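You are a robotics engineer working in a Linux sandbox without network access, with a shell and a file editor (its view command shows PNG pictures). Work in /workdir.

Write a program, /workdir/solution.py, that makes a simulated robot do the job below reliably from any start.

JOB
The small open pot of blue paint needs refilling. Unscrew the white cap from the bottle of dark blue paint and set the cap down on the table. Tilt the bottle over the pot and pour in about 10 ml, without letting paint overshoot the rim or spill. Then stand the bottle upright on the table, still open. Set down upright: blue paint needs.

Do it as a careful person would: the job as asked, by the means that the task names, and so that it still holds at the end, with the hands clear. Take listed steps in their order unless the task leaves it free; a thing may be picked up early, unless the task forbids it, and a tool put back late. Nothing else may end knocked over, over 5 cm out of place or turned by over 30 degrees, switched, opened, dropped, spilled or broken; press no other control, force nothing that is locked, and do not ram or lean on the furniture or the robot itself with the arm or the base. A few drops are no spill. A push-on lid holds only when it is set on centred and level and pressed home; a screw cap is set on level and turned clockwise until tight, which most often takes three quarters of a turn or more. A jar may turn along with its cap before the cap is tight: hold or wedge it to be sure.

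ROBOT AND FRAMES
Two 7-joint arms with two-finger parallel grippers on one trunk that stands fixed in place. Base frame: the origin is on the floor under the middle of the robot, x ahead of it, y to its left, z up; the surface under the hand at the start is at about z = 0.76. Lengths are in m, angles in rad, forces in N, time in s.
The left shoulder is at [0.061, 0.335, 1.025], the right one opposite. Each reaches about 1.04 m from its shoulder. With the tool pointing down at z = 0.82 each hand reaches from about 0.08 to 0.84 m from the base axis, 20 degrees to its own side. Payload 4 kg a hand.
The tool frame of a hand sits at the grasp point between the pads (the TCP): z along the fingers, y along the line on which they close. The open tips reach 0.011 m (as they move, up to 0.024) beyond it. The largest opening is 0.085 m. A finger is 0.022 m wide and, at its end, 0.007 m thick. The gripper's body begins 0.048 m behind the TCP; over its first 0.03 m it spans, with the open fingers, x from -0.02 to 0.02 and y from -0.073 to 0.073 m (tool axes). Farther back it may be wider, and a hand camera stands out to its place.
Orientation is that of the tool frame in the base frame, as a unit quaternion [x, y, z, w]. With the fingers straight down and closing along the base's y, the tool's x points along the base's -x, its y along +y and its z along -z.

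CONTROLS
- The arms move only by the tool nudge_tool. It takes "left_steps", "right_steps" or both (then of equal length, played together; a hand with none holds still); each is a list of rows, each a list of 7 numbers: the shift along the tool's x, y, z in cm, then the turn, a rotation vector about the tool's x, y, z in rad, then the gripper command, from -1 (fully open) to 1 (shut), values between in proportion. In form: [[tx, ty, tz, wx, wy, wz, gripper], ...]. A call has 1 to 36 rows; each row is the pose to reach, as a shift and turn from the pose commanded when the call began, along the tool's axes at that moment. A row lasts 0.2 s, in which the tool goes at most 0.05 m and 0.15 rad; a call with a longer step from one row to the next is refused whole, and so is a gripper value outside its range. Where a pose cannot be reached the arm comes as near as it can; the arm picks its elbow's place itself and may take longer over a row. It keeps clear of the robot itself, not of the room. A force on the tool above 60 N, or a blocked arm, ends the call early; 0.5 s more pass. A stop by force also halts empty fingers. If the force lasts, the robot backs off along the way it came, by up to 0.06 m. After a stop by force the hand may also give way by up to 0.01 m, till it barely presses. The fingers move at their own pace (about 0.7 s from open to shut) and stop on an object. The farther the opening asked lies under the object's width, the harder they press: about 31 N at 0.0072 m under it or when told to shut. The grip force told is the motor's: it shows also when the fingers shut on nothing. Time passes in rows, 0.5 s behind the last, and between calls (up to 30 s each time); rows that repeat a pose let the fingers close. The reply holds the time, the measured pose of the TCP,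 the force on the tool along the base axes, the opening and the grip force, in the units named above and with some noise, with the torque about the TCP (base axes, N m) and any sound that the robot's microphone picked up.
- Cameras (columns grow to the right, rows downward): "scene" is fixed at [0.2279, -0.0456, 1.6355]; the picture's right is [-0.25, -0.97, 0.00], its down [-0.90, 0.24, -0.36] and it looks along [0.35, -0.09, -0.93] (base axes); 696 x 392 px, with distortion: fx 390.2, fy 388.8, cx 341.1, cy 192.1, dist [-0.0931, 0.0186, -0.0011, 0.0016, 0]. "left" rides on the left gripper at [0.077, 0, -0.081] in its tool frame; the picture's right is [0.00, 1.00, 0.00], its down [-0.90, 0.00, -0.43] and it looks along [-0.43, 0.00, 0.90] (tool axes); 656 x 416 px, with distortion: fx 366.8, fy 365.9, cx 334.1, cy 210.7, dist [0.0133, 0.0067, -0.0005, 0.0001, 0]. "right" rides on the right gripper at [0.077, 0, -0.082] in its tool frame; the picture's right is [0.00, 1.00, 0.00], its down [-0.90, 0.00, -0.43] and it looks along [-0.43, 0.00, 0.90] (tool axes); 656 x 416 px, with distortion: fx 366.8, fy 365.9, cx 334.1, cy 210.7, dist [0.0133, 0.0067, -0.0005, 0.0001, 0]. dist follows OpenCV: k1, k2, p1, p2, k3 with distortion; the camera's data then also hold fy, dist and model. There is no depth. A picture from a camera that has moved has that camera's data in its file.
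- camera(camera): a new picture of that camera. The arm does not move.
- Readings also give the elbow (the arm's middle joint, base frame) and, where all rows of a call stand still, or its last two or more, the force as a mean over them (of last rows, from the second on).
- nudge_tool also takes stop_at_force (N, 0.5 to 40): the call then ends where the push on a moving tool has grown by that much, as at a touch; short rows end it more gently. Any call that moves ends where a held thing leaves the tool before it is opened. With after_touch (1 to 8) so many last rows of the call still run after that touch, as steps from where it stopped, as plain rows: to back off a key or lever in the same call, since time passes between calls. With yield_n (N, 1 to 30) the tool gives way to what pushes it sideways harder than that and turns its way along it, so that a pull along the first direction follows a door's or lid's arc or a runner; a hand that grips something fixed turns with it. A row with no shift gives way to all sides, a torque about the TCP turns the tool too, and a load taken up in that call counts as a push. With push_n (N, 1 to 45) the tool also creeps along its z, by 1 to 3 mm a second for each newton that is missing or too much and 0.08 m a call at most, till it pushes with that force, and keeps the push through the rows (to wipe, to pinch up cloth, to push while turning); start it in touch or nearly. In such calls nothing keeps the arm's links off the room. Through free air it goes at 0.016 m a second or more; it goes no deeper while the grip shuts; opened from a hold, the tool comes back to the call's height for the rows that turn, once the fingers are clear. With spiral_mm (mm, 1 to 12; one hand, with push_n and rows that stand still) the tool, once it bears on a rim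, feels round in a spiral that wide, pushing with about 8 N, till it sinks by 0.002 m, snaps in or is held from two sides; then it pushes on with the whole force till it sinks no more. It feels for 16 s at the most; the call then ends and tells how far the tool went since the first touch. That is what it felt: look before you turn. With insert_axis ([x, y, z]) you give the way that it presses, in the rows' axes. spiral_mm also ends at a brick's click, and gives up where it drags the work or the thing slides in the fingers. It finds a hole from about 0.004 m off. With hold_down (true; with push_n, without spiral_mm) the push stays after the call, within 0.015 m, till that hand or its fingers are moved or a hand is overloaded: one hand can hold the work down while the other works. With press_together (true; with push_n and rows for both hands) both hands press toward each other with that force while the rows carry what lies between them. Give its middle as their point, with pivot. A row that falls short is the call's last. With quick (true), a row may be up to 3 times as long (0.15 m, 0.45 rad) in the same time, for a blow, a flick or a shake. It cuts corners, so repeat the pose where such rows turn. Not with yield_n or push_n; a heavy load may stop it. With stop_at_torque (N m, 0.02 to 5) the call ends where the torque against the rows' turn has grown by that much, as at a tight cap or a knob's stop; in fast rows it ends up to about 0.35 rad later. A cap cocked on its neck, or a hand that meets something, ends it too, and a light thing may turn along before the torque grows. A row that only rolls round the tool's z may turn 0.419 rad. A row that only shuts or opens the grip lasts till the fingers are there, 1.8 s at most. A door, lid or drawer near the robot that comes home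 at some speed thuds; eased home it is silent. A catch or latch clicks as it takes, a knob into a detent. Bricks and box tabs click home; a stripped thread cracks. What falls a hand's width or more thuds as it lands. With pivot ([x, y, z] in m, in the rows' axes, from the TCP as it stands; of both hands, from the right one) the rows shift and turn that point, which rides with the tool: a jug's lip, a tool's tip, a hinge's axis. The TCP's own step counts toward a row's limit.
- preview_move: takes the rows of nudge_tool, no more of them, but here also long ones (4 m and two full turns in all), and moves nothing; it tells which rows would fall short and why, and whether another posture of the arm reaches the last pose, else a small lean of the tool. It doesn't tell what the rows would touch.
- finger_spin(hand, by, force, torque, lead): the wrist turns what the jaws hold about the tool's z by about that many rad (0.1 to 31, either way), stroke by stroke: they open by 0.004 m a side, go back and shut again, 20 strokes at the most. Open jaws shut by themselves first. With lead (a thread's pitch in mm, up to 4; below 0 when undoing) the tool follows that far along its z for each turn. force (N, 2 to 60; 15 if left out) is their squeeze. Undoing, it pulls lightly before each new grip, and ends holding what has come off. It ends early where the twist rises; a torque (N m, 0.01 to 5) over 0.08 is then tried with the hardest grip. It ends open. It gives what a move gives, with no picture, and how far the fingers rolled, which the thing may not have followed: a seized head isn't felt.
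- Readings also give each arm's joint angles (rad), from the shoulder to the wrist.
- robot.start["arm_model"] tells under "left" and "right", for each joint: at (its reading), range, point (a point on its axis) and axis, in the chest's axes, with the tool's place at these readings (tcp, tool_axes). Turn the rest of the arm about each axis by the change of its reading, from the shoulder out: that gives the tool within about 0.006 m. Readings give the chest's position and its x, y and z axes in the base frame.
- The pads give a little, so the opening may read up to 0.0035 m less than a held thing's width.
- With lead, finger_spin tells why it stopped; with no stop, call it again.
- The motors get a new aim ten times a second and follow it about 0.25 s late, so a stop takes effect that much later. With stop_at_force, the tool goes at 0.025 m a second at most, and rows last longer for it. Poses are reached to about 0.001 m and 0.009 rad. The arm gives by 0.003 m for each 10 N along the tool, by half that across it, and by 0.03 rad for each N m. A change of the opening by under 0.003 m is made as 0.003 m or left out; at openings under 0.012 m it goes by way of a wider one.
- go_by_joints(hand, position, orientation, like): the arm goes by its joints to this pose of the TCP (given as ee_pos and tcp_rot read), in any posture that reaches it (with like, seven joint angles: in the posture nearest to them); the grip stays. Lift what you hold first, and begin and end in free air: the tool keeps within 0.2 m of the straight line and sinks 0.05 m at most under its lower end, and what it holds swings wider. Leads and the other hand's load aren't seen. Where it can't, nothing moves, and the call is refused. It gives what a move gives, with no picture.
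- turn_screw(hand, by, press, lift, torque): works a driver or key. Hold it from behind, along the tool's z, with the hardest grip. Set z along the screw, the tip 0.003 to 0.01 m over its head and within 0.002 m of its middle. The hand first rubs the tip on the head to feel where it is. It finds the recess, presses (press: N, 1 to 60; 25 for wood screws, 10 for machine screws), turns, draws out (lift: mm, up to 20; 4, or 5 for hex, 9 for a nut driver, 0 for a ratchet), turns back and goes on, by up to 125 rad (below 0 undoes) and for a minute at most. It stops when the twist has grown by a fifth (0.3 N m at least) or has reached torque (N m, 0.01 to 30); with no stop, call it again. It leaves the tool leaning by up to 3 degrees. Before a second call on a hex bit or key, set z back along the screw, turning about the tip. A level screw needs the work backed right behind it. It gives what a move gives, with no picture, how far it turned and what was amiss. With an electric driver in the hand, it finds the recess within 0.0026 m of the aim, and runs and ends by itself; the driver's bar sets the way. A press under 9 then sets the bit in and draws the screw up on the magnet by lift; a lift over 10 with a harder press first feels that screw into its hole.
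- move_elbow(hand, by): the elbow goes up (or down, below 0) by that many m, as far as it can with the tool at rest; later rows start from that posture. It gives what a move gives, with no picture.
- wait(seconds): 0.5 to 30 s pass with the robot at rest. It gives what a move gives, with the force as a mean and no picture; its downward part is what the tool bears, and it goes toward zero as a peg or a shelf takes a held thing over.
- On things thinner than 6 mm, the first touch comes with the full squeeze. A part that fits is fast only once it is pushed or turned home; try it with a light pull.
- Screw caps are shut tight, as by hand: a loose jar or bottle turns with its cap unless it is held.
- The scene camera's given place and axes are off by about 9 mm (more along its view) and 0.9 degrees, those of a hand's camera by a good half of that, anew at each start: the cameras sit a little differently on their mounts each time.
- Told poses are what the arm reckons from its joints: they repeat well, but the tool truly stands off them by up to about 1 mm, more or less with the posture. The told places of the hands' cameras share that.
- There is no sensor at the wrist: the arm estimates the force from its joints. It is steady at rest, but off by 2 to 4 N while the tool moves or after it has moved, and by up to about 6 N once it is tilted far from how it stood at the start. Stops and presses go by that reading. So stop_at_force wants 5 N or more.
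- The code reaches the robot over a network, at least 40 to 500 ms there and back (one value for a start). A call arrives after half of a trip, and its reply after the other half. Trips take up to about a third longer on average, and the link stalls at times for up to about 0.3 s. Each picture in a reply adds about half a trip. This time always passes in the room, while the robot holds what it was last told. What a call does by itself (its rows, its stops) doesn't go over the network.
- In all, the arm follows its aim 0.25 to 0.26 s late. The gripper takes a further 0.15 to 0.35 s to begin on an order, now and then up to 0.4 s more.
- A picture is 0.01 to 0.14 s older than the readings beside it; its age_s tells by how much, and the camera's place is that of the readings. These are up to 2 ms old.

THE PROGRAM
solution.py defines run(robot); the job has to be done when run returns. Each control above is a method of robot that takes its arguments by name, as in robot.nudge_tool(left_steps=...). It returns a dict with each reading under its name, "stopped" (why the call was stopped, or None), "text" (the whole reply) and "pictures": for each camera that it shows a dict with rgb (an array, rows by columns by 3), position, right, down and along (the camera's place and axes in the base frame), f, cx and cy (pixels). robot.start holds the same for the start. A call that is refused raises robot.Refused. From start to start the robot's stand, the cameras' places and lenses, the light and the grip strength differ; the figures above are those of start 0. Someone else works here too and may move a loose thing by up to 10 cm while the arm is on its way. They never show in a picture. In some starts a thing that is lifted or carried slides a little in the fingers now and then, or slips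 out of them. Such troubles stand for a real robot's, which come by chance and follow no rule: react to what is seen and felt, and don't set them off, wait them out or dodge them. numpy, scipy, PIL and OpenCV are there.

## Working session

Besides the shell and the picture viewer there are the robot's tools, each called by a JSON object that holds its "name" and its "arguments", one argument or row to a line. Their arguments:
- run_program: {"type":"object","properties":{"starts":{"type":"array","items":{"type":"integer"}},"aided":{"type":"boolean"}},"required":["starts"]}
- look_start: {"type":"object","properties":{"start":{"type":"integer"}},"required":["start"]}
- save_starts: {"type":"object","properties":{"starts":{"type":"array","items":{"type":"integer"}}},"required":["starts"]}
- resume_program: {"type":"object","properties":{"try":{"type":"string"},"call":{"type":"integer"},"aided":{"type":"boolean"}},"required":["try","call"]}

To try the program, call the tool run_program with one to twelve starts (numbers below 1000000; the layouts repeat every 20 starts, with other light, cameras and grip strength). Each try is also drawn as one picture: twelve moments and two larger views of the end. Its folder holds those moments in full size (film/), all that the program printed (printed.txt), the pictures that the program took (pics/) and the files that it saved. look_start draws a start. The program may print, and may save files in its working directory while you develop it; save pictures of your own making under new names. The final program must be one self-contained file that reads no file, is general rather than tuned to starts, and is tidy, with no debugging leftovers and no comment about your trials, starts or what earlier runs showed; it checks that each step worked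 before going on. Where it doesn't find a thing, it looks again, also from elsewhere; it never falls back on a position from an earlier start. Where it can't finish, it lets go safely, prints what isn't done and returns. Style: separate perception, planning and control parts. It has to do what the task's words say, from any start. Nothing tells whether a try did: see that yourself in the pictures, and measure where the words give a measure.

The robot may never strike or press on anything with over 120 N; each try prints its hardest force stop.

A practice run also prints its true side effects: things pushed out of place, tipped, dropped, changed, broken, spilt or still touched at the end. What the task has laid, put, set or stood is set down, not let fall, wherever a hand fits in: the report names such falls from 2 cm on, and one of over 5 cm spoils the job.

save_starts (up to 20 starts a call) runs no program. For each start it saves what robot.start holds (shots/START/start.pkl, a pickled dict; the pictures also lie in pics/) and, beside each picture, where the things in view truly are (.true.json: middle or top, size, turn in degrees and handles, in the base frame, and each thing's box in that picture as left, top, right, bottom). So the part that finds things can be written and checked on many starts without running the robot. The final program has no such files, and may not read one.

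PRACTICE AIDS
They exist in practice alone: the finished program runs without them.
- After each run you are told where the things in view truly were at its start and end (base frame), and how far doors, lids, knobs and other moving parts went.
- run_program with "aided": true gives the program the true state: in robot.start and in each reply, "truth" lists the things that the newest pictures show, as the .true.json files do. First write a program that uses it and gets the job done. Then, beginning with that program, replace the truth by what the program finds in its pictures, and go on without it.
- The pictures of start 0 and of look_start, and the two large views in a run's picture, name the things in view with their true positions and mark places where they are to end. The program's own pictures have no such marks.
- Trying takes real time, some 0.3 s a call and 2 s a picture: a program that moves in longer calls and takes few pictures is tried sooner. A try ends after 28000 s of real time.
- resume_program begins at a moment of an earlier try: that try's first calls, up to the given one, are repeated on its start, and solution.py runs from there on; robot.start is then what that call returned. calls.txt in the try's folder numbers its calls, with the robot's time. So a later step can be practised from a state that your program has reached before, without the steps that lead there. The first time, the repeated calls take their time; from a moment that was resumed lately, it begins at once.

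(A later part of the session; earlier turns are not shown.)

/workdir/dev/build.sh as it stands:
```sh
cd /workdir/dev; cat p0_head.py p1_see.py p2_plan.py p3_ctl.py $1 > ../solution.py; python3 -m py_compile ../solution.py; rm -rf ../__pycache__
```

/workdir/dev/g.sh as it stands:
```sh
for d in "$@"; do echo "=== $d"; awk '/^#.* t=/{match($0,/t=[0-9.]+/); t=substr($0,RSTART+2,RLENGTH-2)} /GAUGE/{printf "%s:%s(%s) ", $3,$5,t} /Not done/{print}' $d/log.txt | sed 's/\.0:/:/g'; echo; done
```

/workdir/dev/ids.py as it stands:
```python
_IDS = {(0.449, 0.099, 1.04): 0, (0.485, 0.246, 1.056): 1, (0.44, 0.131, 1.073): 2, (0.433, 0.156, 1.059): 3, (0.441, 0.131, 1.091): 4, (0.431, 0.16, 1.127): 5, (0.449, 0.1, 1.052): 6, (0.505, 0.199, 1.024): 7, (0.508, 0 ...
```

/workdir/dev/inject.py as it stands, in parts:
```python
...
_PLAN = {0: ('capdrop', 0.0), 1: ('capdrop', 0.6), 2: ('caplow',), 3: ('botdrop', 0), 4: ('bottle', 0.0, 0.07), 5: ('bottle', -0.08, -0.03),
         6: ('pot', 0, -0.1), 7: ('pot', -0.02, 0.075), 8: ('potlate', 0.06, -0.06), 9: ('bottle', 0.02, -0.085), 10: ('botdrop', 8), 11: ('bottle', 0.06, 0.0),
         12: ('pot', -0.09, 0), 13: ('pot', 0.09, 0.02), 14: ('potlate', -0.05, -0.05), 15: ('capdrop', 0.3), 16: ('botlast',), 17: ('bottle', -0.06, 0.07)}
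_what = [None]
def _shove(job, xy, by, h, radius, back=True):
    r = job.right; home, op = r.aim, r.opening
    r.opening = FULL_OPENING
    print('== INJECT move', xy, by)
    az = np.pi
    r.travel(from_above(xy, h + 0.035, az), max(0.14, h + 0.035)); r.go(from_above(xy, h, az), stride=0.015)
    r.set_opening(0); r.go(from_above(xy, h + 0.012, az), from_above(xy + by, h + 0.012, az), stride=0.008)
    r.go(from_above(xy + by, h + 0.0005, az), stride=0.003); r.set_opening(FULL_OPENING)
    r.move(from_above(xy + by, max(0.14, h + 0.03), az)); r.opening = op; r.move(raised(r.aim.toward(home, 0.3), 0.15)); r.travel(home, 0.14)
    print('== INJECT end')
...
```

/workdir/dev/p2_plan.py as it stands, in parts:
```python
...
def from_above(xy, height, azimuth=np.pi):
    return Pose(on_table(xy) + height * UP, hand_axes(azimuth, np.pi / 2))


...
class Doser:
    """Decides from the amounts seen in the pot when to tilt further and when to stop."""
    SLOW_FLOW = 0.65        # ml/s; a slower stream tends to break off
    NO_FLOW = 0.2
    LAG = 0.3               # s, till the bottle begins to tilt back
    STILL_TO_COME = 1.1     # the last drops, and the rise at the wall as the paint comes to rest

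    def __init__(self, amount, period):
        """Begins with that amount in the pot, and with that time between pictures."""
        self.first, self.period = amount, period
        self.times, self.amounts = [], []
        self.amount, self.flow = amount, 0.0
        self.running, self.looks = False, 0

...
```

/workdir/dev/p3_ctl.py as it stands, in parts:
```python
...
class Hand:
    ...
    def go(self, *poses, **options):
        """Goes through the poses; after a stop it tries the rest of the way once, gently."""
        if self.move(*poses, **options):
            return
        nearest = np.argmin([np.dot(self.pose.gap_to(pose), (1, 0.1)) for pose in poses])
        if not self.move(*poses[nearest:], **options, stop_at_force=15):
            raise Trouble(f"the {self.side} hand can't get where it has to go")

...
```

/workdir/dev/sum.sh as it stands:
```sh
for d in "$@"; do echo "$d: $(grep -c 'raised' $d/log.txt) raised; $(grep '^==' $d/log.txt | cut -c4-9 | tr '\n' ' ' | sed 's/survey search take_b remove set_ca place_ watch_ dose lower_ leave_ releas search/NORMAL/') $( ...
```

{"name": "run_program", "arguments": {
  "starts": [10,12,13,14,15,16,17],
  "aided": true
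}}

```text
start 10: the program ran to its end; ended at 107 s after 41 calls; force stops 0; side effects: paint blue tipped; something was spilt; picture: runs/019_start10/film.png
truly, at the start (base frame, m): blue paint bottle middle [0.59, 0.05, 0.81], turned -90.0 degrees; blue paint pot middle [0.59, -0.1, 0.774], turned -90.0 degrees; craft table top [0.82, -0.1, 0.76], turned -90.0 degrees; paint bottle cap middle [0.59, 0.05, 0.856], turned -90.0 degrees
truly, at the end (base frame, m): blue paint bottle middle [0.643, -0.074, 0.777], turned 178.0 degrees; blue paint pot middle [0.589, -0.103, 0.774], turned -90.0 degrees; craft table top [0.82, -0.1, 0.76], turned -90.0 degrees; paint bottle cap middle [0.496, -0.04, 0.767], turned -90.0 degrees; small mixing cup middle [0.745, 0.245, 0.78], turned -90.0 degrees; paint bottle cap middle [0.915, 0.125, 0.856], turned -78.0 degrees; paint palette middle [0.868, -0.028, 0.767], turned -96.0 degrees; paper towel middle [0.838, -0.088, 0.76], its own corners [[0.707, 0.06, 0.76], [0.689, -0.219, 0.76], [0.969, -0.237, 0.76], [0.987, 0.043, 0.76]], 100% lying open; pink pot lid middle [0.85, 0.235, 0.784], turned -90.0 degrees; slate blue oval stone middle [0.828, -0.12, 0.77], turned -87.0 degrees; white paint bottle middle [0.915, 0.125, 0.81], turned -78.0 degrees; wooden stirring stick middle [0.803, 0.32, 0.761], turned -94.0 degrees; bare oval cement stone middle [0.75, 0.36, 0.769], turned -102.0 degrees; teal pot lid middle [0.865, 0.31, 0.784], turned -90.0 degrees; pink and white dotting tool middle [0.903, -0.156, 0.766], turned 4.0 degrees; yellow pot lid middle [0.875, 0.385, 0.784], turned -90.0 degrees
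truly, parts that move: left table drawer slides from 0 (shut) to 320 (open) mm: 0 at the start, 0 to 0 on the way, 0 at the end; turntable plate turns from 0 (shut) to 360 (open) degrees: -0 at the start, -0 to -0 on the way, -0 at the end
!! inject ('botdrop', 8)
Not done: 0.0 ml are poured, not 10; the bottle doesn't stand upright; the bottle is out of reach

start 12: the program ran to its end; ended at 185 s after 144 calls; force stops 0; side effects: pot blue was pushed out of place; picture: runs/019_start12/film.png
truly, at the start (base frame, m): blue paint bottle middle [0.59, 0.05, 0.81], turned -90.0 degrees; blue paint pot middle [0.59, -0.1, 0.774], turned -90.0 degrees; craft table top [0.82, -0.1, 0.76], turned -90.0 degrees; paint bottle cap middle [0.59, 0.05, 0.856], turned -90.0 degrees
truly, at the end (base frame, m): blue paint bottle middle [0.591, 0.05, 0.81], turned -89.0 degrees; blue paint pot middle [0.499, -0.098, 0.774], turned -90.0 degrees; craft table top [0.82, -0.1, 0.76], turned -90.0 degrees; paint bottle cap middle [0.486, -0.025, 0.767], turned -89.0 degrees; small mixing cup middle [0.745, 0.245, 0.78], turned -90.0 degrees; pink pot lid middle [0.85, 0.235, 0.784], turned -90.0 degrees; wooden stirring stick middle [0.803, 0.32, 0.761], turned -94.0 degrees; pink paint pot middle [0.85, 0.235, 0.773], turned -90.0 degrees; teal paint pot middle [0.865, 0.31, 0.773], turned -90.0 degrees; turntable plate middle [0.78, -0.37, 0.788], turned to -0.0 degrees (shut 0.0, open 360.0); painting turntable middle [0.78, -0.37, 0.77], turned -90.0 degrees; slate blue oval stone middle [0.828, -0.12, 0.77], turned -87.0 degrees; paint palette middle [0.868, -0.028, 0.767], turned -96.0 degrees; cotton swab middle [0.841, -0.285, 0.762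], turned -100.0 degrees; paper towel middle [0.838, -0.088, 0.76], its own corners [[0.707, 0.06, 0.76], [0.689, -0.219, 0.76], [0.969, -0.237, 0.76], [0.987, 0.043, 0.76]], 100% lying open; cotton swab middle [0.863, -0.285, 0.762], turned -93.0 degrees
truly, parts that move: turntable plate turns from 0 (shut) to 360 (open) degrees: -0 at the start, -0 to -0 on the way, -0 at the end; left table drawer slides from 0 (shut) to 320 (open) mm: 0 at the start, 0 to 0 on the way, 0 at the end; right table drawer slides from 0 (shut) to 320 (open) mm: 0 at the start, 0 to 0 on the way, 0 at the end
!! inject ('pot', -0.09, 0)
!! dose 10.54
Done: 10.5 ml poured.

start 13: the program ran to its end; ended at 218 s after 134 calls; force stops 0; side effects: pot blue was pushed out of place; picture: runs/019_start13/film.png
truly, at the start (base frame, m): blue paint bottle middle [0.54, 0.05, 0.81], turned -90.0 degrees; blue paint pot middle [0.54, -0.1, 0.774], turned -90.0 degrees; craft table top [0.77, -0.1, 0.76], turned -90.0 degrees; paint bottle cap middle [0.54, 0.05, 0.856], turned -90.0 degrees; small mixing cup middle [0.695, 0.245, 0.78], turned -90.0 degrees
truly, at the end (base frame, m): blue paint bottle middle [0.541, 0.05, 0.81], turned -89.0 degrees; blue paint pot middle [0.63, -0.081, 0.774], turned -90.0 degrees; craft table top [0.77, -0.1, 0.76], turned -90.0 degrees; slate blue oval stone middle [0.778, -0.12, 0.77], turned -87.0 degrees; small mixing cup middle [0.695, 0.245, 0.78], turned -90.0 degrees; paper towel middle [0.788, -0.088, 0.76], its own corners [[0.657, 0.061, 0.76], [0.639, -0.219, 0.76], [0.919, -0.237, 0.76], [0.937, 0.043, 0.76]], 100% lying open; cotton swab middle [0.791, -0.285, 0.762], turned -100.0 degrees; turntable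 plate middle [0.73, -0.37, 0.788], turned to -0.0 degrees (shut 0.0, open 360.0); cotton swab middle [0.813, -0.285, 0.762], turned -93.0 degrees; painting turntable middle [0.73, -0.37, 0.77], turned -90.0 degrees; pink and white dotting tool middle [0.853, -0.156, 0.766], turned 4.0 degrees; paint bottle cap middle [0.441, -0.031, 0.767], turned -89.0 degrees; cotton swab middle [0.835, -0.285, 0.762], turned -86.0 degrees; paint palette middle [0.818, -0.028, 0.767], turned -96.0 degrees; bare oval cement stone middle [0.7, 0.36, 0.769], turned -102.0 degrees; pink pot lid middle [0.8, 0.235, 0.784], turned -90.0 degrees
truly, parts that move: turntable plate turns from 0 (shut) to 360 (open) degrees: -0 at the start, -0 to -0 on the way, -0 at the end; right table drawer slides from 0 (shut) to 320 (open) mm: 0 at the start, 0 to 0 on the way, 0 at the end
!! inject ('pot', 0.09, 0.02)
!! dose 10.80
Done: 10.8 ml poured.

start 14: the program ran to its end; ended at 184 s after 206 calls; force stops 0; side effects: pot blue was pushed out of place; picture: runs/019_start14/film.png
truly, at the start (base frame, m): blue paint bottle middle [0.54, 0.05, 0.81], turned -90.0 degrees; blue paint pot middle [0.54, -0.1, 0.774], turned -90.0 degrees; craft table top [0.77, -0.1, 0.76], turned -90.0 degrees; paint bottle cap middle [0.54, 0.05, 0.856], turned -90.0 degrees; small mixing cup middle [0.695, 0.245, 0.78], turned -90.0 degrees; bare oval cement stone middle [0.7, 0.36, 0.769], turned -102.0 degrees; wooden stirring stick middle [0.753, 0.32, 0.761], turned -94.0 degrees; rough round cement cast middle [0.705, 0.46, 0.77], turned -60.0 degrees; pink pot lid middle [0.8, 0.235, 0.784], turned -90.0 degrees; teal pot lid middle [0.815, 0.31, 0.784], turned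 -90.0 degrees; pink paint pot middle [0.8, 0.235, 0.773], turned -90.0 degrees; teal paint pot middle [0.815, 0.31, 0.773], turned -90.0 degrees; yellow pot lid middle [0.825, 0.385, 0.784], turned -90.0 degrees; turntable plate middle [0.73, -0.37, 0.788], turned to -0.0 degrees (shut 0.0, open 360.0); slate blue oval stone middle [0.778, -0.12, 0.77], turned -87.0 degrees; yellow paint pot middle [0.825, 0.385, 0.773], turned -90.0 degrees
truly, at the end (base frame, m): blue paint bottle middle [0.54, 0.051, 0.81], turned -84.0 degrees; blue paint pot middle [0.49, -0.149, 0.774], turned -90.0 degrees; craft table top [0.77, -0.1, 0.76], turned -90.0 degrees; small mixing cup middle [0.695, 0.245, 0.78], turned -90.0 degrees; paint bottle cap middle [0.446, -0.04, 0.767], turned -101.0 degrees; bare oval cement stone middle [0.7, 0.36, 0.769], turned -102.0 degrees; turntable plate middle [0.73, -0.37, 0.788], turned to -0.0 degrees (shut 0.0, open 360.0); pink pot lid middle [0.8, 0.235, 0.784], turned -90.0 degrees; wooden stirring stick middle [0.753, 0.32, 0.761], turned -94.0 degrees; painting turntable middle [0.73, -0.37, 0.77], turned -90.0 degrees; pink paint pot middle [0.8, 0.235, 0.773], turned -90.0 degrees; paint bottle cap middle [0.865, 0.125, 0.856], turned -78.0 degrees; teal pot lid middle [0.815, 0.31, 0.784], turned -90.0 degrees; cotton swab middle [0.791, -0.285, 0.762], turned -100.0 degrees; slate blue oval stone middle [0.778, -0.12, 0.77], turned -87.0 degrees; teal paint pot middle [0.815, 0.31, 0.773], turned -90.0 degrees
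truly, parts that move: turntable plate turns from 0 (shut) to 360 (open) degrees: -0 at the start, -0 to -0 on the way, -0 at the end
!! inject ('potlate', -0.05, -0.05)
!! dose 0.00
!! dose 10.25
Done: 10.2 ml poured.

start 15: the program ran to its end; ended at 185 s after 121 calls; force stops 0; side effects: paint blue/cap on the floor; picture: runs/019_start15/film.png
truly, at the start (base frame, m): blue paint bottle middle [0.54, 0.05, 0.81], turned -90.0 degrees; blue paint pot middle [0.54, -0.1, 0.774], turned -90.0 degrees; craft table top [0.77, -0.1, 0.76], turned -90.0 degrees; paint bottle cap middle [0.54, 0.05, 0.856], turned -90.0 degrees; small mixing cup middle [0.695, 0.245, 0.78], turned -90.0 degrees
truly, at the end (base frame, m): blue paint bottle middle [0.539, 0.05, 0.81], turned -90.0 degrees; blue paint pot middle [0.54, -0.1, 0.774], turned -90.0 degrees; craft table top [0.77, -0.1, 0.76], turned -90.0 degrees; small mixing cup middle [0.695, 0.245, 0.78], turned -90.0 degrees; turntable plate middle [0.73, -0.37, 0.788], turned to -0.0 degrees (shut 0.0, open 360.0); slate blue oval stone middle [0.778, -0.12, 0.77], turned -87.0 degrees; bare oval cement stone middle [0.7, 0.36, 0.769], turned -102.0 degrees; painting turntable middle [0.73, -0.37, 0.77], turned -90.0 degrees; pink pot lid middle [0.8, 0.235, 0.784], turned -90.0 degrees; cotton swab middle [0.791, -0.285, 0.762], turned -100.0 degrees; wooden stirring stick middle [0.753, 0.32, 0.761], turned -94.0 degrees; pink paint pot middle [0.8, 0.235, 0.773], turned -90.0 degrees; paper towel middle [0.788, -0.088, 0.76], its own corners [[0.657, 0.06, 0.76], [0.639, -0.219, 0.76], [0.919, -0.237, 0.76], [0.937, 0.043, 0.76]], 100% lying open; cotton swab middle [0.813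, -0.285, 0.762], turned -93.0 degrees; paint bottle cap middle [0.865, 0.125, 0.856], turned -78.0 degrees; teal pot lid middle [0.815, 0.31, 0.784], turned -90.0 degrees
truly, parts that move: left table drawer slides from 0 (shut) to 320 (open) mm: 0 at the start, 0 to 0 on the way, 0 at the end; turntable plate turns from 0 (shut) to 360 (open) degrees: -0 at the start, -0 to -0 on the way, -0 at the end
!! inject ('capdrop', 0.3)
!! dose 10.43
Not done: the cap isn't set down on the table

start 16: the program ran to its end; ended at 157 s after 212 calls; force stops 0; side effects: none; picture: runs/019_start16/film.png
truly, at the start (base frame, m): blue paint bottle middle [0.54, 0.05, 0.81], turned -90.0 degrees; blue paint pot middle [0.54, -0.1, 0.774], turned -90.0 degrees; craft table top [0.77, -0.1, 0.76], turned -90.0 degrees; paint bottle cap middle [0.54, 0.05, 0.856], turned -90.0 degrees; slate blue oval stone middle [0.778, -0.12, 0.77], turned -87.0 degrees; turntable plate middle [0.73, -0.37, 0.788], turned to -0.0 degrees (shut 0.0, open 360.0); painting turntable middle [0.73, -0.37, 0.77], turned -90.0 degrees; paper towel middle [0.788, -0.088, 0.76], its own corners [[0.657, 0.06, 0.76], [0.639, -0.219, 0.76], [0.919, -0.237, 0.76], [0.937, 0.043, 0.76]], 100% lying open; cotton swab middle [0.791, -0.285, 0.762], turned -100.0 degrees; cotton swab middle [0.813, -0.285, 0.762], turned -93.0 degrees; paint palette middle [0.818, -0.028, 0.767], turned -96.0 degrees; pink and white dotting tool middle [0.853, -0.156, 0.766], turned 4.0 degrees; cotton swab middle [0.835, -0.285, 0.762], turned -86.0 degrees; small mixing cup middle [0.695, 0.245, 0.78], turned -90.0 degrees
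truly, at the end (base frame, m): blue paint bottle middle [0.541, 0.049, 0.81], turned -90.0 degrees; blue paint pot middle [0.54, -0.1, 0.774], turned -90.0 degrees; craft table top [0.77, -0.1, 0.76], turned -90.0 degrees; small mixing cup middle [0.695, 0.245, 0.78], turned -90.0 degrees; paint bottle cap middle [0.452, -0.045, 0.767], turned -89.0 degrees; turntable plate middle [0.73, -0.37, 0.788], turned to -0.0 degrees (shut 0.0, open 360.0); slate blue oval stone middle [0.778, -0.12, 0.77], turned -87.0 degrees; painting turntable middle [0.73, -0.37, 0.77], turned -90.0 degrees; pink pot lid middle [0.8, 0.235, 0.784], turned -90.0 degrees; wooden stirring stick middle [0.753, 0.32, 0.761], turned -94.0 degrees; cotton swab middle [0.791, -0.285, 0.762], turned -100.0 degrees; pink paint pot middle [0.8, 0.235, 0.773], turned -90.0 degrees; paper towel middle [0.788, -0.088, 0.76], its own corners [[0.657, 0.06, 0.76], [0.639, -0.219, 0.76], [0.919, -0.237, 0.76], [0.937, 0.043, 0.76]], 100% lying open; paint bottle cap middle [0.865, 0.125, 0.856], turned -78.0 degrees; cotton swab middle [0.813, -0.285, 0.762], turned -93.0 degrees; white paint bottle middle [0.865, 0.125, 0.81], turned -78.0 degrees
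truly, parts that move: turntable plate turns from 0 (shut) to 360 (open) degrees: -0 at the start, -0 to -0 on the way, -0 at the end
!! inject ('botlast',)
!! dose 10.18
Done: 10.2 ml poured.

start 17: the program ran to its end; ended at 16 s after 9 calls; force stops 0; side effects: none; picture: runs/019_start17/film.png
truly, at the start (base frame, m): blue paint bottle middle [0.54, 0.05, 0.81], turned -90.0 degrees; blue paint pot middle [0.54, -0.1, 0.774], turned -90.0 degrees; craft table top [0.77, -0.1, 0.76], turned -90.0 degrees; paint bottle cap middle [0.54, 0.05, 0.856], turned -90.0 degrees; turntable plate middle [0.73, -0.37, 0.788], turned to -0.0 degrees (shut 0.0, open 360.0); painting turntable middle [0.73, -0.37, 0.77], turned -90.0 degrees; cotton swab middle [0.791, -0.285, 0.762], turned -100.0 degrees; slate blue oval stone middle [0.778, -0.12, 0.77], turned -87.0 degrees; cotton swab middle [0.813, -0.285, 0.762], turned -93.0 degrees; small mixing cup middle [0.695, 0.245, 0.78], turned -90.0 degrees; black round stone middle [0.7, -0.53, 0.77], turned -82.0 degrees; paper towel middle [0.788, -0.088, 0.76], its own corners [[0.657, 0.06, 0.76], [0.639, -0.219, 0.76], [0.919, -0.237, 0.76], [0.937, 0.043, 0.76]], 100% lying open
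truly, at the end (base frame, m): blue paint bottle middle [0.507, 0.092, 0.81], turned -90.0 degrees; blue paint pot middle [0.54, -0.1, 0.774], turned -90.0 degrees; craft table top [0.77, -0.1, 0.76], turned -90.0 degrees; paint bottle cap middle [0.507, 0.092, 0.856], turned -90.0 degrees; small mixing cup middle [0.695, 0.245, 0.78], turned -90.0 degrees; pink pot lid middle [0.8, 0.235, 0.784], turned -90.0 degrees; pink paint pot middle [0.8, 0.235, 0.773], turned -90.0 degrees; bare oval cement stone middle [0.7, 0.36, 0.769], turned -102.0 degrees; paint palette middle [0.818, -0.028, 0.767], turned -96.0 degrees; paper towel middle [0.788, -0.088, 0.76], its own corners [[0.657, 0.06, 0.76], [0.639, -0.219, 0.76], [0.919, -0.237, 0.76], [0.937, 0.043, 0.76]], 100% lying open; wooden stirring stick middle [0.753, 0.32, 0.761], turned -94.0 degrees; slate blue oval stone middle [0.778, -0.12, 0.77], turned -87.0 degrees; paint bottle cap middle [0.865, 0.125, 0.856], turned -78.0 degrees; white paint bottle middle [0.865, 0.125, 0.81], turned -78.0 degrees; teal pot lid middle [0.815, 0.31, 0.784], turned -90.0 degrees; teal paint pot middle [0.815, 0.31, 0.773], turned -90.0 degrees
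truly, parts that move: turntable plate turns from 0 (shut) to 360 (open) degrees: -0 at the start, -0 to -0 on the way, -0 at the end
!! inject ('bottle', -0.06, 0.07)
Not done: the cap isn't off; the cap isn't set down on the table; 0.0 ml are poured, not 10; the right hand can't get where it has to go
```

```bash
cd /workdir/runs; sh ../dev/sum.sh 019_start*; cut -c1-230 019_start17/log.txt; echo; sed -n '/INJECT drop/,/watch_pot/p' 019_start15/log.txt | cut -c1-200 | head -40; grep preview 019_start10/log.txt | tail -1; sh ../dev/g.sh 019_start12 019_start13
```

```text
019_start10: 1 raised; survey search take_b remove twist_ place_ watch_ INJECT abando releas search take_b  onset  cut   flow  T  !! inject ('botdrop', 8) Not done: 0.0 ml are poured, not 10; the bottle doesn't stand upright; the bottle is out of reach 
019_start12: 0 raised; survey search INJECT INJECT take_b remove twist_ place_ watch_ dose let_pa lower_ leave_ releas search  onset 92.0 cut 97.2 8.64 flow 0.77 T 0.43 !! inject ('pot', -0.09, 0) !! dose 10.54 Done: 10.5 ml poured. 
019_start13: 0 raised; survey search INJECT INJECT take_b remove twist_ place_ watch_ dose let_pa lower_ leave_ releas search  onset 98.0 cut 98.8 8.62 flow 0.58 T 0.63 !! inject ('pot', 0.09, 0.02) !! dose 10.80 Done: 10.8 ml poured. 
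019_start14: 0 raised; survey search take_b remove twist_ place_ watch_ INJECT INJECT dose lower_ watch_ dose let_pa lower_ leave_ releas search  onset 94.0 cut 100.0 8.42 flow 0.58 T 0.17 !! inject ('potlate', -0.05, -0.05) !! dose 0.00 !! dose 10.25 Done: 10.2 ml poured. 
019_start15: 3 raised; survey search take_b remove twist_ place_ INJECT pick_u search watch_ dose let_pa lower_ leave_ releas search  onset 94.0 cut 97.0 8.41 flow 0.61 T 0.70 !! inject ('capdrop', 0.3) !! dose 10.43 Not done: the cap isn't set down on the table 
019_start16: 0 raised; survey search take_b remove twist_ place_ watch_ dose let_pa let_pa lower_ INJECT leave_ releas search  onset 90.0 cut 95.5 8.65 flow 1.02 T 0.13 !! inject ('botlast',) !! dose 10.18 Done: 10.2 ml poured. 
019_start17: 0 raised; survey search INJECT  onset  cut   flow  T  !! inject ('bottle', -0.06, 0.07) Not done: the cap isn't off; the cap isn't set down on the table; 0.0 ml are poured, not 10; the right hand can't get where it has to go 
      TRUE blue paint bottle (0.54, 0.05, 0.81) 0
      TRUE blue paint pot (0.54, -0.1, 0.774) 0
      TRUE paint bottle cap (0.54, 0.05, 0.856) 0
!! inject ('bottle', -0.06, 0.07)
== survey
    measure_mount_error [ 0.2  2.2 -0.3]
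    measure_mount_error [-0.3  2.   4. ]
    find_pot ([536.9 -98.4], 0.0122, 1.0000)
    find_pot ([539.7 -97.4], 0.0136, 0.9861)
== search
#1 cam left
    measure_mount_error [ 0.   2.2 -0. ]
    fit_bottle None
    wears_cap True
    fit_bottle ([538.5  49.3 760. ] z[  0.   0. 100.], 0.9960)
    find_bottle ([538.5  49.3 760. ] z[  0.   0. 100.], 0.9960)
== INJECT move [0.5 0. ] [-0.1  0.1]
#2 nudge_ right n=12 t=4.5 [538.8  49.3 905.1] w=85.1 F [0.4, -1.1, -1.0] q 0.36 0.95 -0.76 1.02 0.61 1.37 2.13  
#3 nudge_ right n=3 t=6.0 [538.8  49.7 870.9] w=85.1 F [1.2, 1.5, 1.0] q 0.36 0.98 -0.75 1.07 0.63 1.29 2.11  
#4 nudge_ right n=1 t=8.2 [538.4  49.8 870.5] w=22.6 F [1.0, 1.5, 1.1] q 0.36 0.98 -0.75 1.07 0.63 1.29 2.11  
#5 nudge_ right n=14 t=11.2 [503.8  90.2 883. ] w=22.6 F [-0.2, 0.3, -0.1] q 0.45 0.97 -0.74 1.06 0.61 1.32 2.03  
      TRUE blue paint bottle (0.506, 0.091, 0.813) 1
      TRUE paint bottle cap (0.505, 0.09, 0.859) 1
#6 nudge_ right n=5 t=12.3 [503.8  90.1 882.8] w=22.6 F [-0.2, 0.4, -0.1] q 0.45 0.97 -0.74 1.06 0.61 1.32 2.03  
      TRUE blue paint bottle (0.506, 0.091, 0.812) 1
      TRUE paint bottle cap (0.505, 0.09, 0.858) 1
#7 nudge_ right n=2 t=13.9 [503.8  90.1 882.9] w=47.7 F [-0.2, 0.4, 0.6] q 0.45 0.97 -0.74 1.06 0.61 1.32 2.03  
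      TRUE blue paint bottle (0.507, 0.092, 0.81) 0
      TRUE paint bottle cap (0.507, 0.092, 0.856) 0
#8 nudge_ right n=2 t=15.1 [503.8  90.1 882.8] w=47.7 F [-0.3, 0.3, 0.3] q 0.45 0.97 -0.74 1.06 0.61 1.32 2.03  
#9 nudge_ right n=2 t=16.2 [503.8  90.1 882.8] w=47.7 F [-0.3, 0.4, 0.4] q 0.45 0.97 -0.74 1.06 0.61 1.32 2.03  
Not done: the cap isn't off; the cap isn't set down on the table; 0.0 ml are poured, not 10; the right hand can't get where it has to go

== INJECT drop
#20 nudge_ right n=3 t=68.1 [512.6  21.4 902.3] w=46.4 F [0.7, -0.6, 1.0] q 0.29 0.87 -0.77 1.23 0.59 1.26 2.58  [('heard', 'thud')]
      TRUE blue paint bottle (0.539, 0.049, 0.811) 0
#21 nudge_ right n=1 t=70.3 [512.6  21.4 902.3] w=0.0 F [0.7, -0.6, 1.0] q 0.29 0.87 -0.77 1.23 0.59 1.26 2.58  [('heard', 'thud')]
   raised place_cap Slipped('the right hand keeps losing what it holds')
#22 nudge_ right n=1 t=72.0 [512.6  21.4 902.3] w=47.6 F [0.7, -0.6, 1.0] q 0.29 0.87 -0.77 1.23 0.59 1.26 2.58  
#23 nudge_ right n=2 t=73.4 [512.4  21.3 920.4] w=47.6 F [-0.5, -0.8, 0.0] q 0.29 0.85 -0.78 1.20 0.58 1.30 2.59  
#24 cam left
    wears_cap False
== pick_up_cap
== search
#25 cam right
    find_loose_cap ([583.5  78.7 771.5] z[-13. -99.   0.], 0.8929)
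   raised pick_up_cap Trouble('the right hand has no free way to its work')
   raised remove_cap Trouble('the right hand has no free way to its work')
== watch_pot
#28 preview every row is in reach
=== 019_start12
50:0.02(109.8) 54:-0.07(111.8) 58:0.04(113.9) 62:0.06(116.0) 66:-0.03(118.1) 70:0.04(120.2) 74:0.04(122.3) 78:0.05(124.5) 80:0.08(126.6) 82:0.11(128.7) 84:0.08(130.8) 86:0.01(132.9) 88:0.06(135.0) 90:-0.01(137.1) 92:-0.59(139.1) 92:-0.20(139.1) 92:0.03(139.1) 92:0.28(139.1) 93.5:1.06(141.8) 93.5:1.35(141.8) 93.5:1.63(141.8) 93.5:1.88(141.8) 95:2.82(144.4) 95:3.10(144.4) 95:3.52(144.4) 95:3.96(144.4) 95:4.36(144.4) 95:4.58(144.4) 95:4.87(144.4) 95:5.08(144.4) 96.5:6.13(148.4) 96.5:6.42(148.4) 96.5:6.71(148.4) 96.5:6.97(148.4) 96.5:7.29(148.4) 96.5:7.54(148.4) 96.5:7.74(148.4) 97.2:8.64(152.0) 
=== 019_start13
50:-0.03(123.3) 54:-0.06(126.2) 58:0.00(129.0) 62:-0.08(131.9) 66:0.03(134.9) 70:-0.02(138.1) 74:0.08(140.9) 78:0.13(144.1) 80:0.11(147.1) 82:0.18(150.1) 84:0.10(153.1) 86:0.21(156.0) 88:0.11(159.1) 90:0.05(162.0) 92:0.25(164.9) 94:0.14(167.7) 96:-0.36(170.5) 98:3.46(173.6) 98:4.62(173.6) 98:5.29(173.6) 98:6.01(173.6) 98:6.64(173.6) 98:6.99(173.6) 98:7.41(173.6) 98.8:8.62(179.5) 
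```

```bash
cd /workdir/dev; python3 - <<'EOF'
p=open('p2_plan.py').read()
old='STILL_TO_COME = 1.1     #'
assert old in p; p=p.replace(old,'STILL_TO_COME = 1.25    #')
open('p2_plan.py','w').write(p)
p=open('inject.py').read()
p=p.replace("10: ('botdrop', 8)","10: ('botdrop', 5), 18: ('botdrop', 7), 19: ('botdrop', 4)").replace("13: ('pot', 0.09, 0.02)","13: ('botdrop', 6)").replace("6: ('pot', 0, -0.1)","6: ('bottle', -0.09, 0.03)")
p=p.replace("    az = np.pi\n","    az = np.pi\n    if not job.left.held_radius: job.left.go(from_above((0.42, 0.36), 0.3))\n")
open('inject.py','w').write(p)
EOF
sh build.sh "devwrap.py ids.py inject.py"
```

```text
(no output)
```

{"name": "run_program", "arguments": {
  "starts": [10,13,18,19,17,6],
  "aided": true
}}

```text
start 10: the program ran to its end; ended at 205 s after 141 calls; force stops 0; side effects: none; picture: runs/020_start10/film.png
truly, at the start (base frame, m): blue paint bottle middle [0.59, 0.05, 0.81], turned -90.0 degrees; blue paint pot middle [0.59, -0.1, 0.774], turned -90.0 degrees; craft table top [0.82, -0.1, 0.76], turned -90.0 degrees; paint bottle cap middle [0.59, 0.05, 0.856], turned -90.0 degrees
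truly, at the end (base frame, m): blue paint bottle middle [0.617, 0.018, 0.81], turned -89.0 degrees; blue paint pot middle [0.59, -0.1, 0.774], turned -90.0 degrees; craft table top [0.82, -0.1, 0.76], turned -90.0 degrees; small mixing cup middle [0.745, 0.245, 0.78], turned -90.0 degrees; paint bottle cap middle [0.5, -0.044, 0.767], turned -89.0 degrees; turntable plate middle [0.78, -0.37, 0.788], turned to -0.0 degrees (shut 0.0, open 360.0); slate blue oval stone middle [0.828, -0.12, 0.77], turned -87.0 degrees; pink pot lid middle [0.85, 0.235, 0.784], turned -90.0 degrees; pink paint pot middle [0.85, 0.235, 0.773], turned -90.0 degrees; painting turntable middle [0.78, -0.37, 0.77], turned -90.0 degrees; paint bottle cap middle [0.915, 0.125, 0.856], turned -78.0 degrees; bare oval cement stone middle [0.75, 0.36, 0.769], turned -102.0 degrees; cotton swab middle [0.841, -0.285, 0.762], turned -100.0 degrees; wooden stirring stick middle [0.803, 0.32, 0.761], turned -94.0 degrees; paper towel middle [0.838, -0.088, 0.76], its own corners [[0.707, 0.06, 0.76], [0.689, -0.219, 0.76], [0.969, -0.237, 0.76], [0.987, 0.043, 0.76]], 100% lying open; white paint bottle middle [0.915, 0.125, 0.81], turned -78.0 degrees
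truly, parts that move: left table drawer slides from 0 (shut) to 320 (open) mm: 0 at the start, 0 to 0 on the way, 0 at the end; turntable plate turns from 0 (shut) to 360 (open) degrees: -0 at the start, -0 to -0 on the way, -0 at the end
!! inject ('botdrop', 5)
!! dose 9.90
Done: 9.9 ml poured.

start 13: the program ran to its end; ended at 233 s after 144 calls; force stops 0; side effects: none; picture: runs/020_start13/film.png
truly, at the start (base frame, m): blue paint bottle middle [0.54, 0.05, 0.81], turned -90.0 degrees; blue paint pot middle [0.54, -0.1, 0.774], turned -90.0 degrees; craft table top [0.77, -0.1, 0.76], turned -90.0 degrees; paint bottle cap middle [0.54, 0.05, 0.856], turned -90.0 degrees; small mixing cup middle [0.695, 0.245, 0.78], turned -90.0 degrees
truly, at the end (base frame, m): blue paint bottle middle [0.57, 0.011, 0.81], turned -103.0 degrees; blue paint pot middle [0.54, -0.1, 0.774], turned -90.0 degrees; craft table top [0.77, -0.1, 0.76], turned -90.0 degrees; small mixing cup middle [0.695, 0.245, 0.78], turned -90.0 degrees; paint bottle cap middle [0.451, -0.041, 0.767], turned -89.0 degrees; pink pot lid middle [0.8, 0.235, 0.784], turned -90.0 degrees; turntable plate middle [0.73, -0.37, 0.788], turned to -0.0 degrees (shut 0.0, open 360.0); slate blue oval stone middle [0.778, -0.12, 0.77], turned -87.0 degrees; paint bottle cap middle [0.865, 0.125, 0.856], turned -78.0 degrees; pink paint pot middle [0.8, 0.235, 0.773], turned -90.0 degrees; painting turntable middle [0.73, -0.37, 0.77], turned -90.0 degrees; bare oval cement stone middle [0.7, 0.36, 0.769], turned -102.0 degrees; cotton swab middle [0.791, -0.285, 0.762], turned -100.0 degrees; wooden stirring stick middle [0.753, 0.32, 0.761], turned -94.0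 degrees; paper towel middle [0.788, -0.088, 0.76], its own corners [[0.657, 0.061, 0.76], [0.639, -0.219, 0.76], [0.919, -0.237, 0.76], [0.937, 0.043, 0.76]], 100% lying open; white paint bottle middle [0.865, 0.125, 0.81], turned -78.0 degrees
truly, parts that move: turntable plate turns from 0 (shut) to 360 (open) degrees: -0 at the start, -0 to -0 on the way, -0 at the end
!! inject ('botdrop', 6)
!! dose 10.32
Done: 10.3 ml poured.

start 18: the program ran to its end; ended at 176 s after 157 calls; force stops 0; side effects: none; picture: runs/020_start18/film.png
truly, at the start (base frame, m): blue paint bottle middle [0.54, 0.05, 0.81], turned -90.0 degrees; blue paint pot middle [0.54, -0.1, 0.774], turned -90.0 degrees; craft table top [0.77, -0.1, 0.76], turned -90.0 degrees; paint bottle cap middle [0.54, 0.05, 0.856], turned -90.0 degrees; turntable plate middle [0.73, -0.37, 0.788], turned to -0.0 degrees (shut 0.0, open 360.0); painting turntable middle [0.73, -0.37, 0.77], turned -90.0 degrees; cotton swab middle [0.791, -0.285, 0.762], turned -100.0 degrees; small mixing cup middle [0.695, 0.245, 0.78], turned -90.0 degrees
truly, at the end (base frame, m): blue paint bottle middle [0.541, 0.047, 0.81], turned -65.0 degrees; blue paint pot middle [0.539, -0.102, 0.774], turned -90.0 degrees; craft table top [0.77, -0.1, 0.76], turned -90.0 degrees; paint bottle cap middle [0.46, -0.055, 0.767], turned -89.0 degrees; small mixing cup middle [0.695, 0.245, 0.78], turned -90.0 degrees; turntable plate middle [0.73, -0.37, 0.788], turned to -0.0 degrees (shut 0.0, open 360.0); slate blue oval stone middle [0.778, -0.12, 0.77], turned -87.0 degrees; bare oval cement stone middle [0.7, 0.36, 0.769], turned -102.0 degrees; painting turntable middle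 [0.73, -0.37, 0.77], turned -90.0 degrees; pink pot lid middle [0.8, 0.235, 0.784], turned -90.0 degrees; wooden stirring stick middle [0.753, 0.32, 0.761], turned -94.0 degrees; cotton swab middle [0.791, -0.285, 0.762], turned -100.0 degrees; pink paint pot middle [0.8, 0.235, 0.773], turned -90.0 degrees; paper towel middle [0.788, -0.088, 0.76], its own corners [[0.657, 0.06, 0.76], [0.639, -0.219, 0.76], [0.919, -0.237, 0.76], [0.937, 0.043, 0.76]], 100% lying open; cotton swab middle [0.813, -0.285, 0.762], turned -93.0 degrees; paint bottle cap middle [0.865, 0.125, 0.856], turned -78.0 degrees
truly, parts that move: turntable plate turns from 0 (shut) to 360 (open) degrees: -0 at the start, -0 to -0 on the way, -0 at the end; left table drawer slides from 0 (shut) to 320 (open) mm: 0 at the start, 0 to 0 on the way, 0 at the end
!! inject ('botdrop', 7)
!! dose 9.42
Done: 9.4 ml poured.

start 19: the program ran to its end; ended at 300 s after 675 calls; force stops 0; side effects: none; picture: runs/020_start19/film.png
truly, at the start (base frame, m): blue paint bottle middle [0.54, 0.05, 0.81], turned -90.0 degrees; blue paint pot middle [0.54, -0.1, 0.774], turned -90.0 degrees; craft table top [0.77, -0.1, 0.76], turned -90.0 degrees; paint bottle cap middle [0.54, 0.05, 0.856], turned -90.0 degrees; small mixing cup middle [0.695, 0.245, 0.78], turned -90.0 degrees
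truly, at the end (base frame, m): blue paint bottle middle [0.539, 0.05, 0.81], turned -102.0 degrees; blue paint pot middle [0.54, -0.1, 0.774], turned -90.0 degrees; craft table top [0.77, -0.1, 0.76], turned -90.0 degrees; small mixing cup middle [0.695, 0.245, 0.78], turned -90.0 degrees; paint bottle cap middle [0.446, -0.04, 0.767], turned -90.0 degrees; turntable plate middle [0.73, -0.37, 0.788], turned to -0.0 degrees (shut 0.0, open 360.0); slate blue oval stone middle [0.778, -0.12, 0.77], turned -87.0 degrees; bare oval cement stone middle [0.7, 0.36, 0.769], turned -102.0 degrees; painting turntable middle [0.73, -0.37, 0.77], turned -90.0 degrees; pink pot lid middle [0.8, 0.235, 0.784], turned -90.0 degrees; wooden stirring stick middle [0.753, 0.32, 0.761], turned -94.0 degrees; cotton swab middle [0.791, -0.285, 0.762], turned -100.0 degrees; pink paint pot middle [0.8, 0.235, 0.773], turned -90.0 degrees; paper towel middle [0.788, -0.088, 0.76], its own corners [[0.657, 0.061, 0.76], [0.639, -0.219, 0.76], [0.919, -0.237, 0.76], [0.937, 0.043, 0.76]], 100% lying open; cotton swab middle [0.813, -0.285, 0.762], turned -93.0 degrees; paint bottle cap middle [0.865, 0.125, 0.856], turned -78.0 degrees
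truly, parts that move: turntable plate turns from 0 (shut) to 360 (open) degrees: -0 at the start, -0 to -0 on the way, -0 at the end
!! inject ('botdrop', 4)
!! dose 0.40
!! dose 4.70
!! dose 9.95
Done: 9.9 ml poured.

start 17: the program ran to its end; ended at 233 s after 141 calls; force stops 0; side effects: none; picture: runs/020_start17/film.png
truly, at the start (base frame, m): blue paint bottle middle [0.54, 0.05, 0.81], turned -90.0 degrees; blue paint pot middle [0.54, -0.1, 0.774], turned -90.0 degrees; craft table top [0.77, -0.1, 0.76], turned -90.0 degrees; paint bottle cap middle [0.54, 0.05, 0.856], turned -90.0 degrees; turntable plate middle [0.73, -0.37, 0.788], turned to -0.0 degrees (shut 0.0, open 360.0); painting turntable middle [0.73, -0.37, 0.77], turned -90.0 degrees; cotton swab middle [0.791, -0.285, 0.762], turned -100.0 degrees; slate blue oval stone middle [0.778, -0.12, 0.77], turned -87.0 degrees; cotton swab middle [0.813, -0.285, 0.762], turned -93.0 degrees; small mixing cup middle [0.695, 0.245, 0.78], turned -90.0 degrees; black round stone middle [0.7, -0.53, 0.77], turned -82.0 degrees; paper towel middle [0.788, -0.088, 0.76], its own corners [[0.657, 0.06, 0.76], [0.639, -0.219, 0.76], [0.919, -0.237, 0.76], [0.937, 0.043, 0.76]], 100% lying open
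truly, at the end (base frame, m): blue paint bottle middle [0.481, 0.12, 0.81], turned -76.0 degrees; blue paint pot middle [0.54, -0.1, 0.774], turned -90.0 degrees; craft table top [0.77, -0.1, 0.76], turned -90.0 degrees; paint bottle cap middle [0.445, -0.005, 0.767], turned -89.0 degrees; small mixing cup middle [0.695, 0.245, 0.78], turned -90.0 degrees; turntable plate middle [0.73, -0.37, 0.788], turned to -0.0 degrees (shut 0.0, open 360.0); slate blue oval stone middle [0.778, -0.12, 0.77], turned -87.0 degrees; bare oval cement stone middle [0.7, 0.36, 0.769], turned -102.0 degrees; painting turntable middle [0.73, -0.37, 0.77], turned -90.0 degrees; cotton swab middle [0.791, -0.285, 0.762], turned -100.0 degrees; paper towel middle [0.788, -0.088, 0.76], its own corners [[0.657, 0.06, 0.76], [0.639, -0.219, 0.76], [0.919, -0.237, 0.76], [0.937, 0.043, 0.76]], 100% lying open; wooden stirring stick middle [0.753, 0.32, 0.761], turned -94.0 degrees; cotton swab middle [0.813, -0.285, 0.762], turned -93.0 degrees; pink pot lid middle [0.8, 0.235, 0.784], turned -90.0 degrees; cotton swab middle [0.835, -0.285, 0.762], turned -86.0 degrees; rough round cement cast middle [0.705, 0.46, 0.77], turned -60.0 degrees
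truly, parts that move: turntable plate turns from 0 (shut) to 360 (open) degrees: -0 at the start, -0 to -0 on the way, -0 at the end
!! inject ('bottle', -0.06, 0.07)
!! dose 9.78
Done: 9.8 ml poured.

start 6: the program ran to its end; ended at 259 s after 171 calls; force stops 0; side effects: none; picture: runs/020_start6/film.png
truly, at the start (base frame, m): blue paint bottle middle [0.49, 0.0, 0.81], turned -90.0 degrees; blue paint pot middle [0.49, -0.15, 0.774], turned -90.0 degrees; craft table top [0.72, -0.15, 0.76], turned -90.0 degrees; paint bottle cap middle [0.49, 0.0, 0.856], turned -90.0 degrees; small mixing cup middle [0.645, 0.195, 0.78], turned -90.0 degrees; turntable plate middle [0.68, -0.42, 0.788], turned to -0.0 degrees (shut 0.0, open 360.0); slate blue oval stone middle [0.728, -0.17, 0.77], turned -87.0 degrees; painting turntable middle [0.68, -0.42, 0.77], turned -90.0 degrees; cotton swab middle [0.741, -0.335, 0.762], turned -100.0 degrees; paper towel middle [0.738, -0.138, 0.76], its own corners [[0.607, 0.01, 0.76], [0.589, -0.269, 0.76], [0.869, -0.287, 0.76], [0.887, -0.007, 0.76]], 100% lying open; cotton swab middle [0.763, -0.335, 0.762], turned -93.0 degrees; bare oval cement stone middle [0.65, 0.31, 0.769], turned -102.0 degrees; pink pot lid middle [0.75, 0.185, 0.784], turned -90.0 degrees; cotton swab middle [0.785, -0.335, 0.762], turned -86.0 degrees; paint bottle cap middle [0.815, 0.075, 0.856], turned -78.0 degrees; pink and white dotting tool middle [0.803, -0.206, 0.766], turned 4.0 degrees
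truly, at the end (base frame, m): blue paint bottle middle [0.401, 0.01, 0.81], turned -88.0 degrees; blue paint pot middle [0.49, -0.15, 0.774], turned -90.0 degrees; craft table top [0.72, -0.15, 0.76], turned -90.0 degrees; paint bottle cap middle [0.4, -0.12, 0.767], turned -88.0 degrees; small mixing cup middle [0.645, 0.195, 0.78], turned -90.0 degrees; turntable plate middle [0.68, -0.42, 0.788], turned to -0.0 degrees (shut 0.0, open 360.0); slate blue oval stone middle [0.728, -0.17, 0.77], turned -87.0 degrees; painting turntable middle [0.68, -0.42, 0.77], turned -90.0 degrees; cotton swab middle [0.741, -0.335, 0.762], turned -100.0 degrees; paper towel middle [0.738, -0.138, 0.76], its own corners [[0.607, 0.01, 0.76], [0.589, -0.269, 0.76], [0.869, -0.287, 0.76], [0.887, -0.007, 0.76]], 100% lying open; cotton swab middle [0.763, -0.335, 0.762], turned -93.0 degrees; bare oval cement stone middle [0.65, 0.31, 0.769], turned -102.0 degrees; cotton swab middle [0.785, -0.335, 0.762], turned -86.0 degrees; pink and white dotting tool middle [0.803, -0.206, 0.766], turned 4.0 degrees; paint palette middle [0.768, -0.078, 0.767], turned -96.0 degrees; wooden stirring stick middle [0.703, 0.27, 0.761], turned -94.0 degrees
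truly, parts that move: turntable plate turns from 0 (shut) to 360 (open) degrees: -0 at the start, -0 to -0 on the way, -0 at the end
!! inject ('bottle', -0.09, 0.03)
!! dose 10.49
Done: 10.5 ml poured.
```

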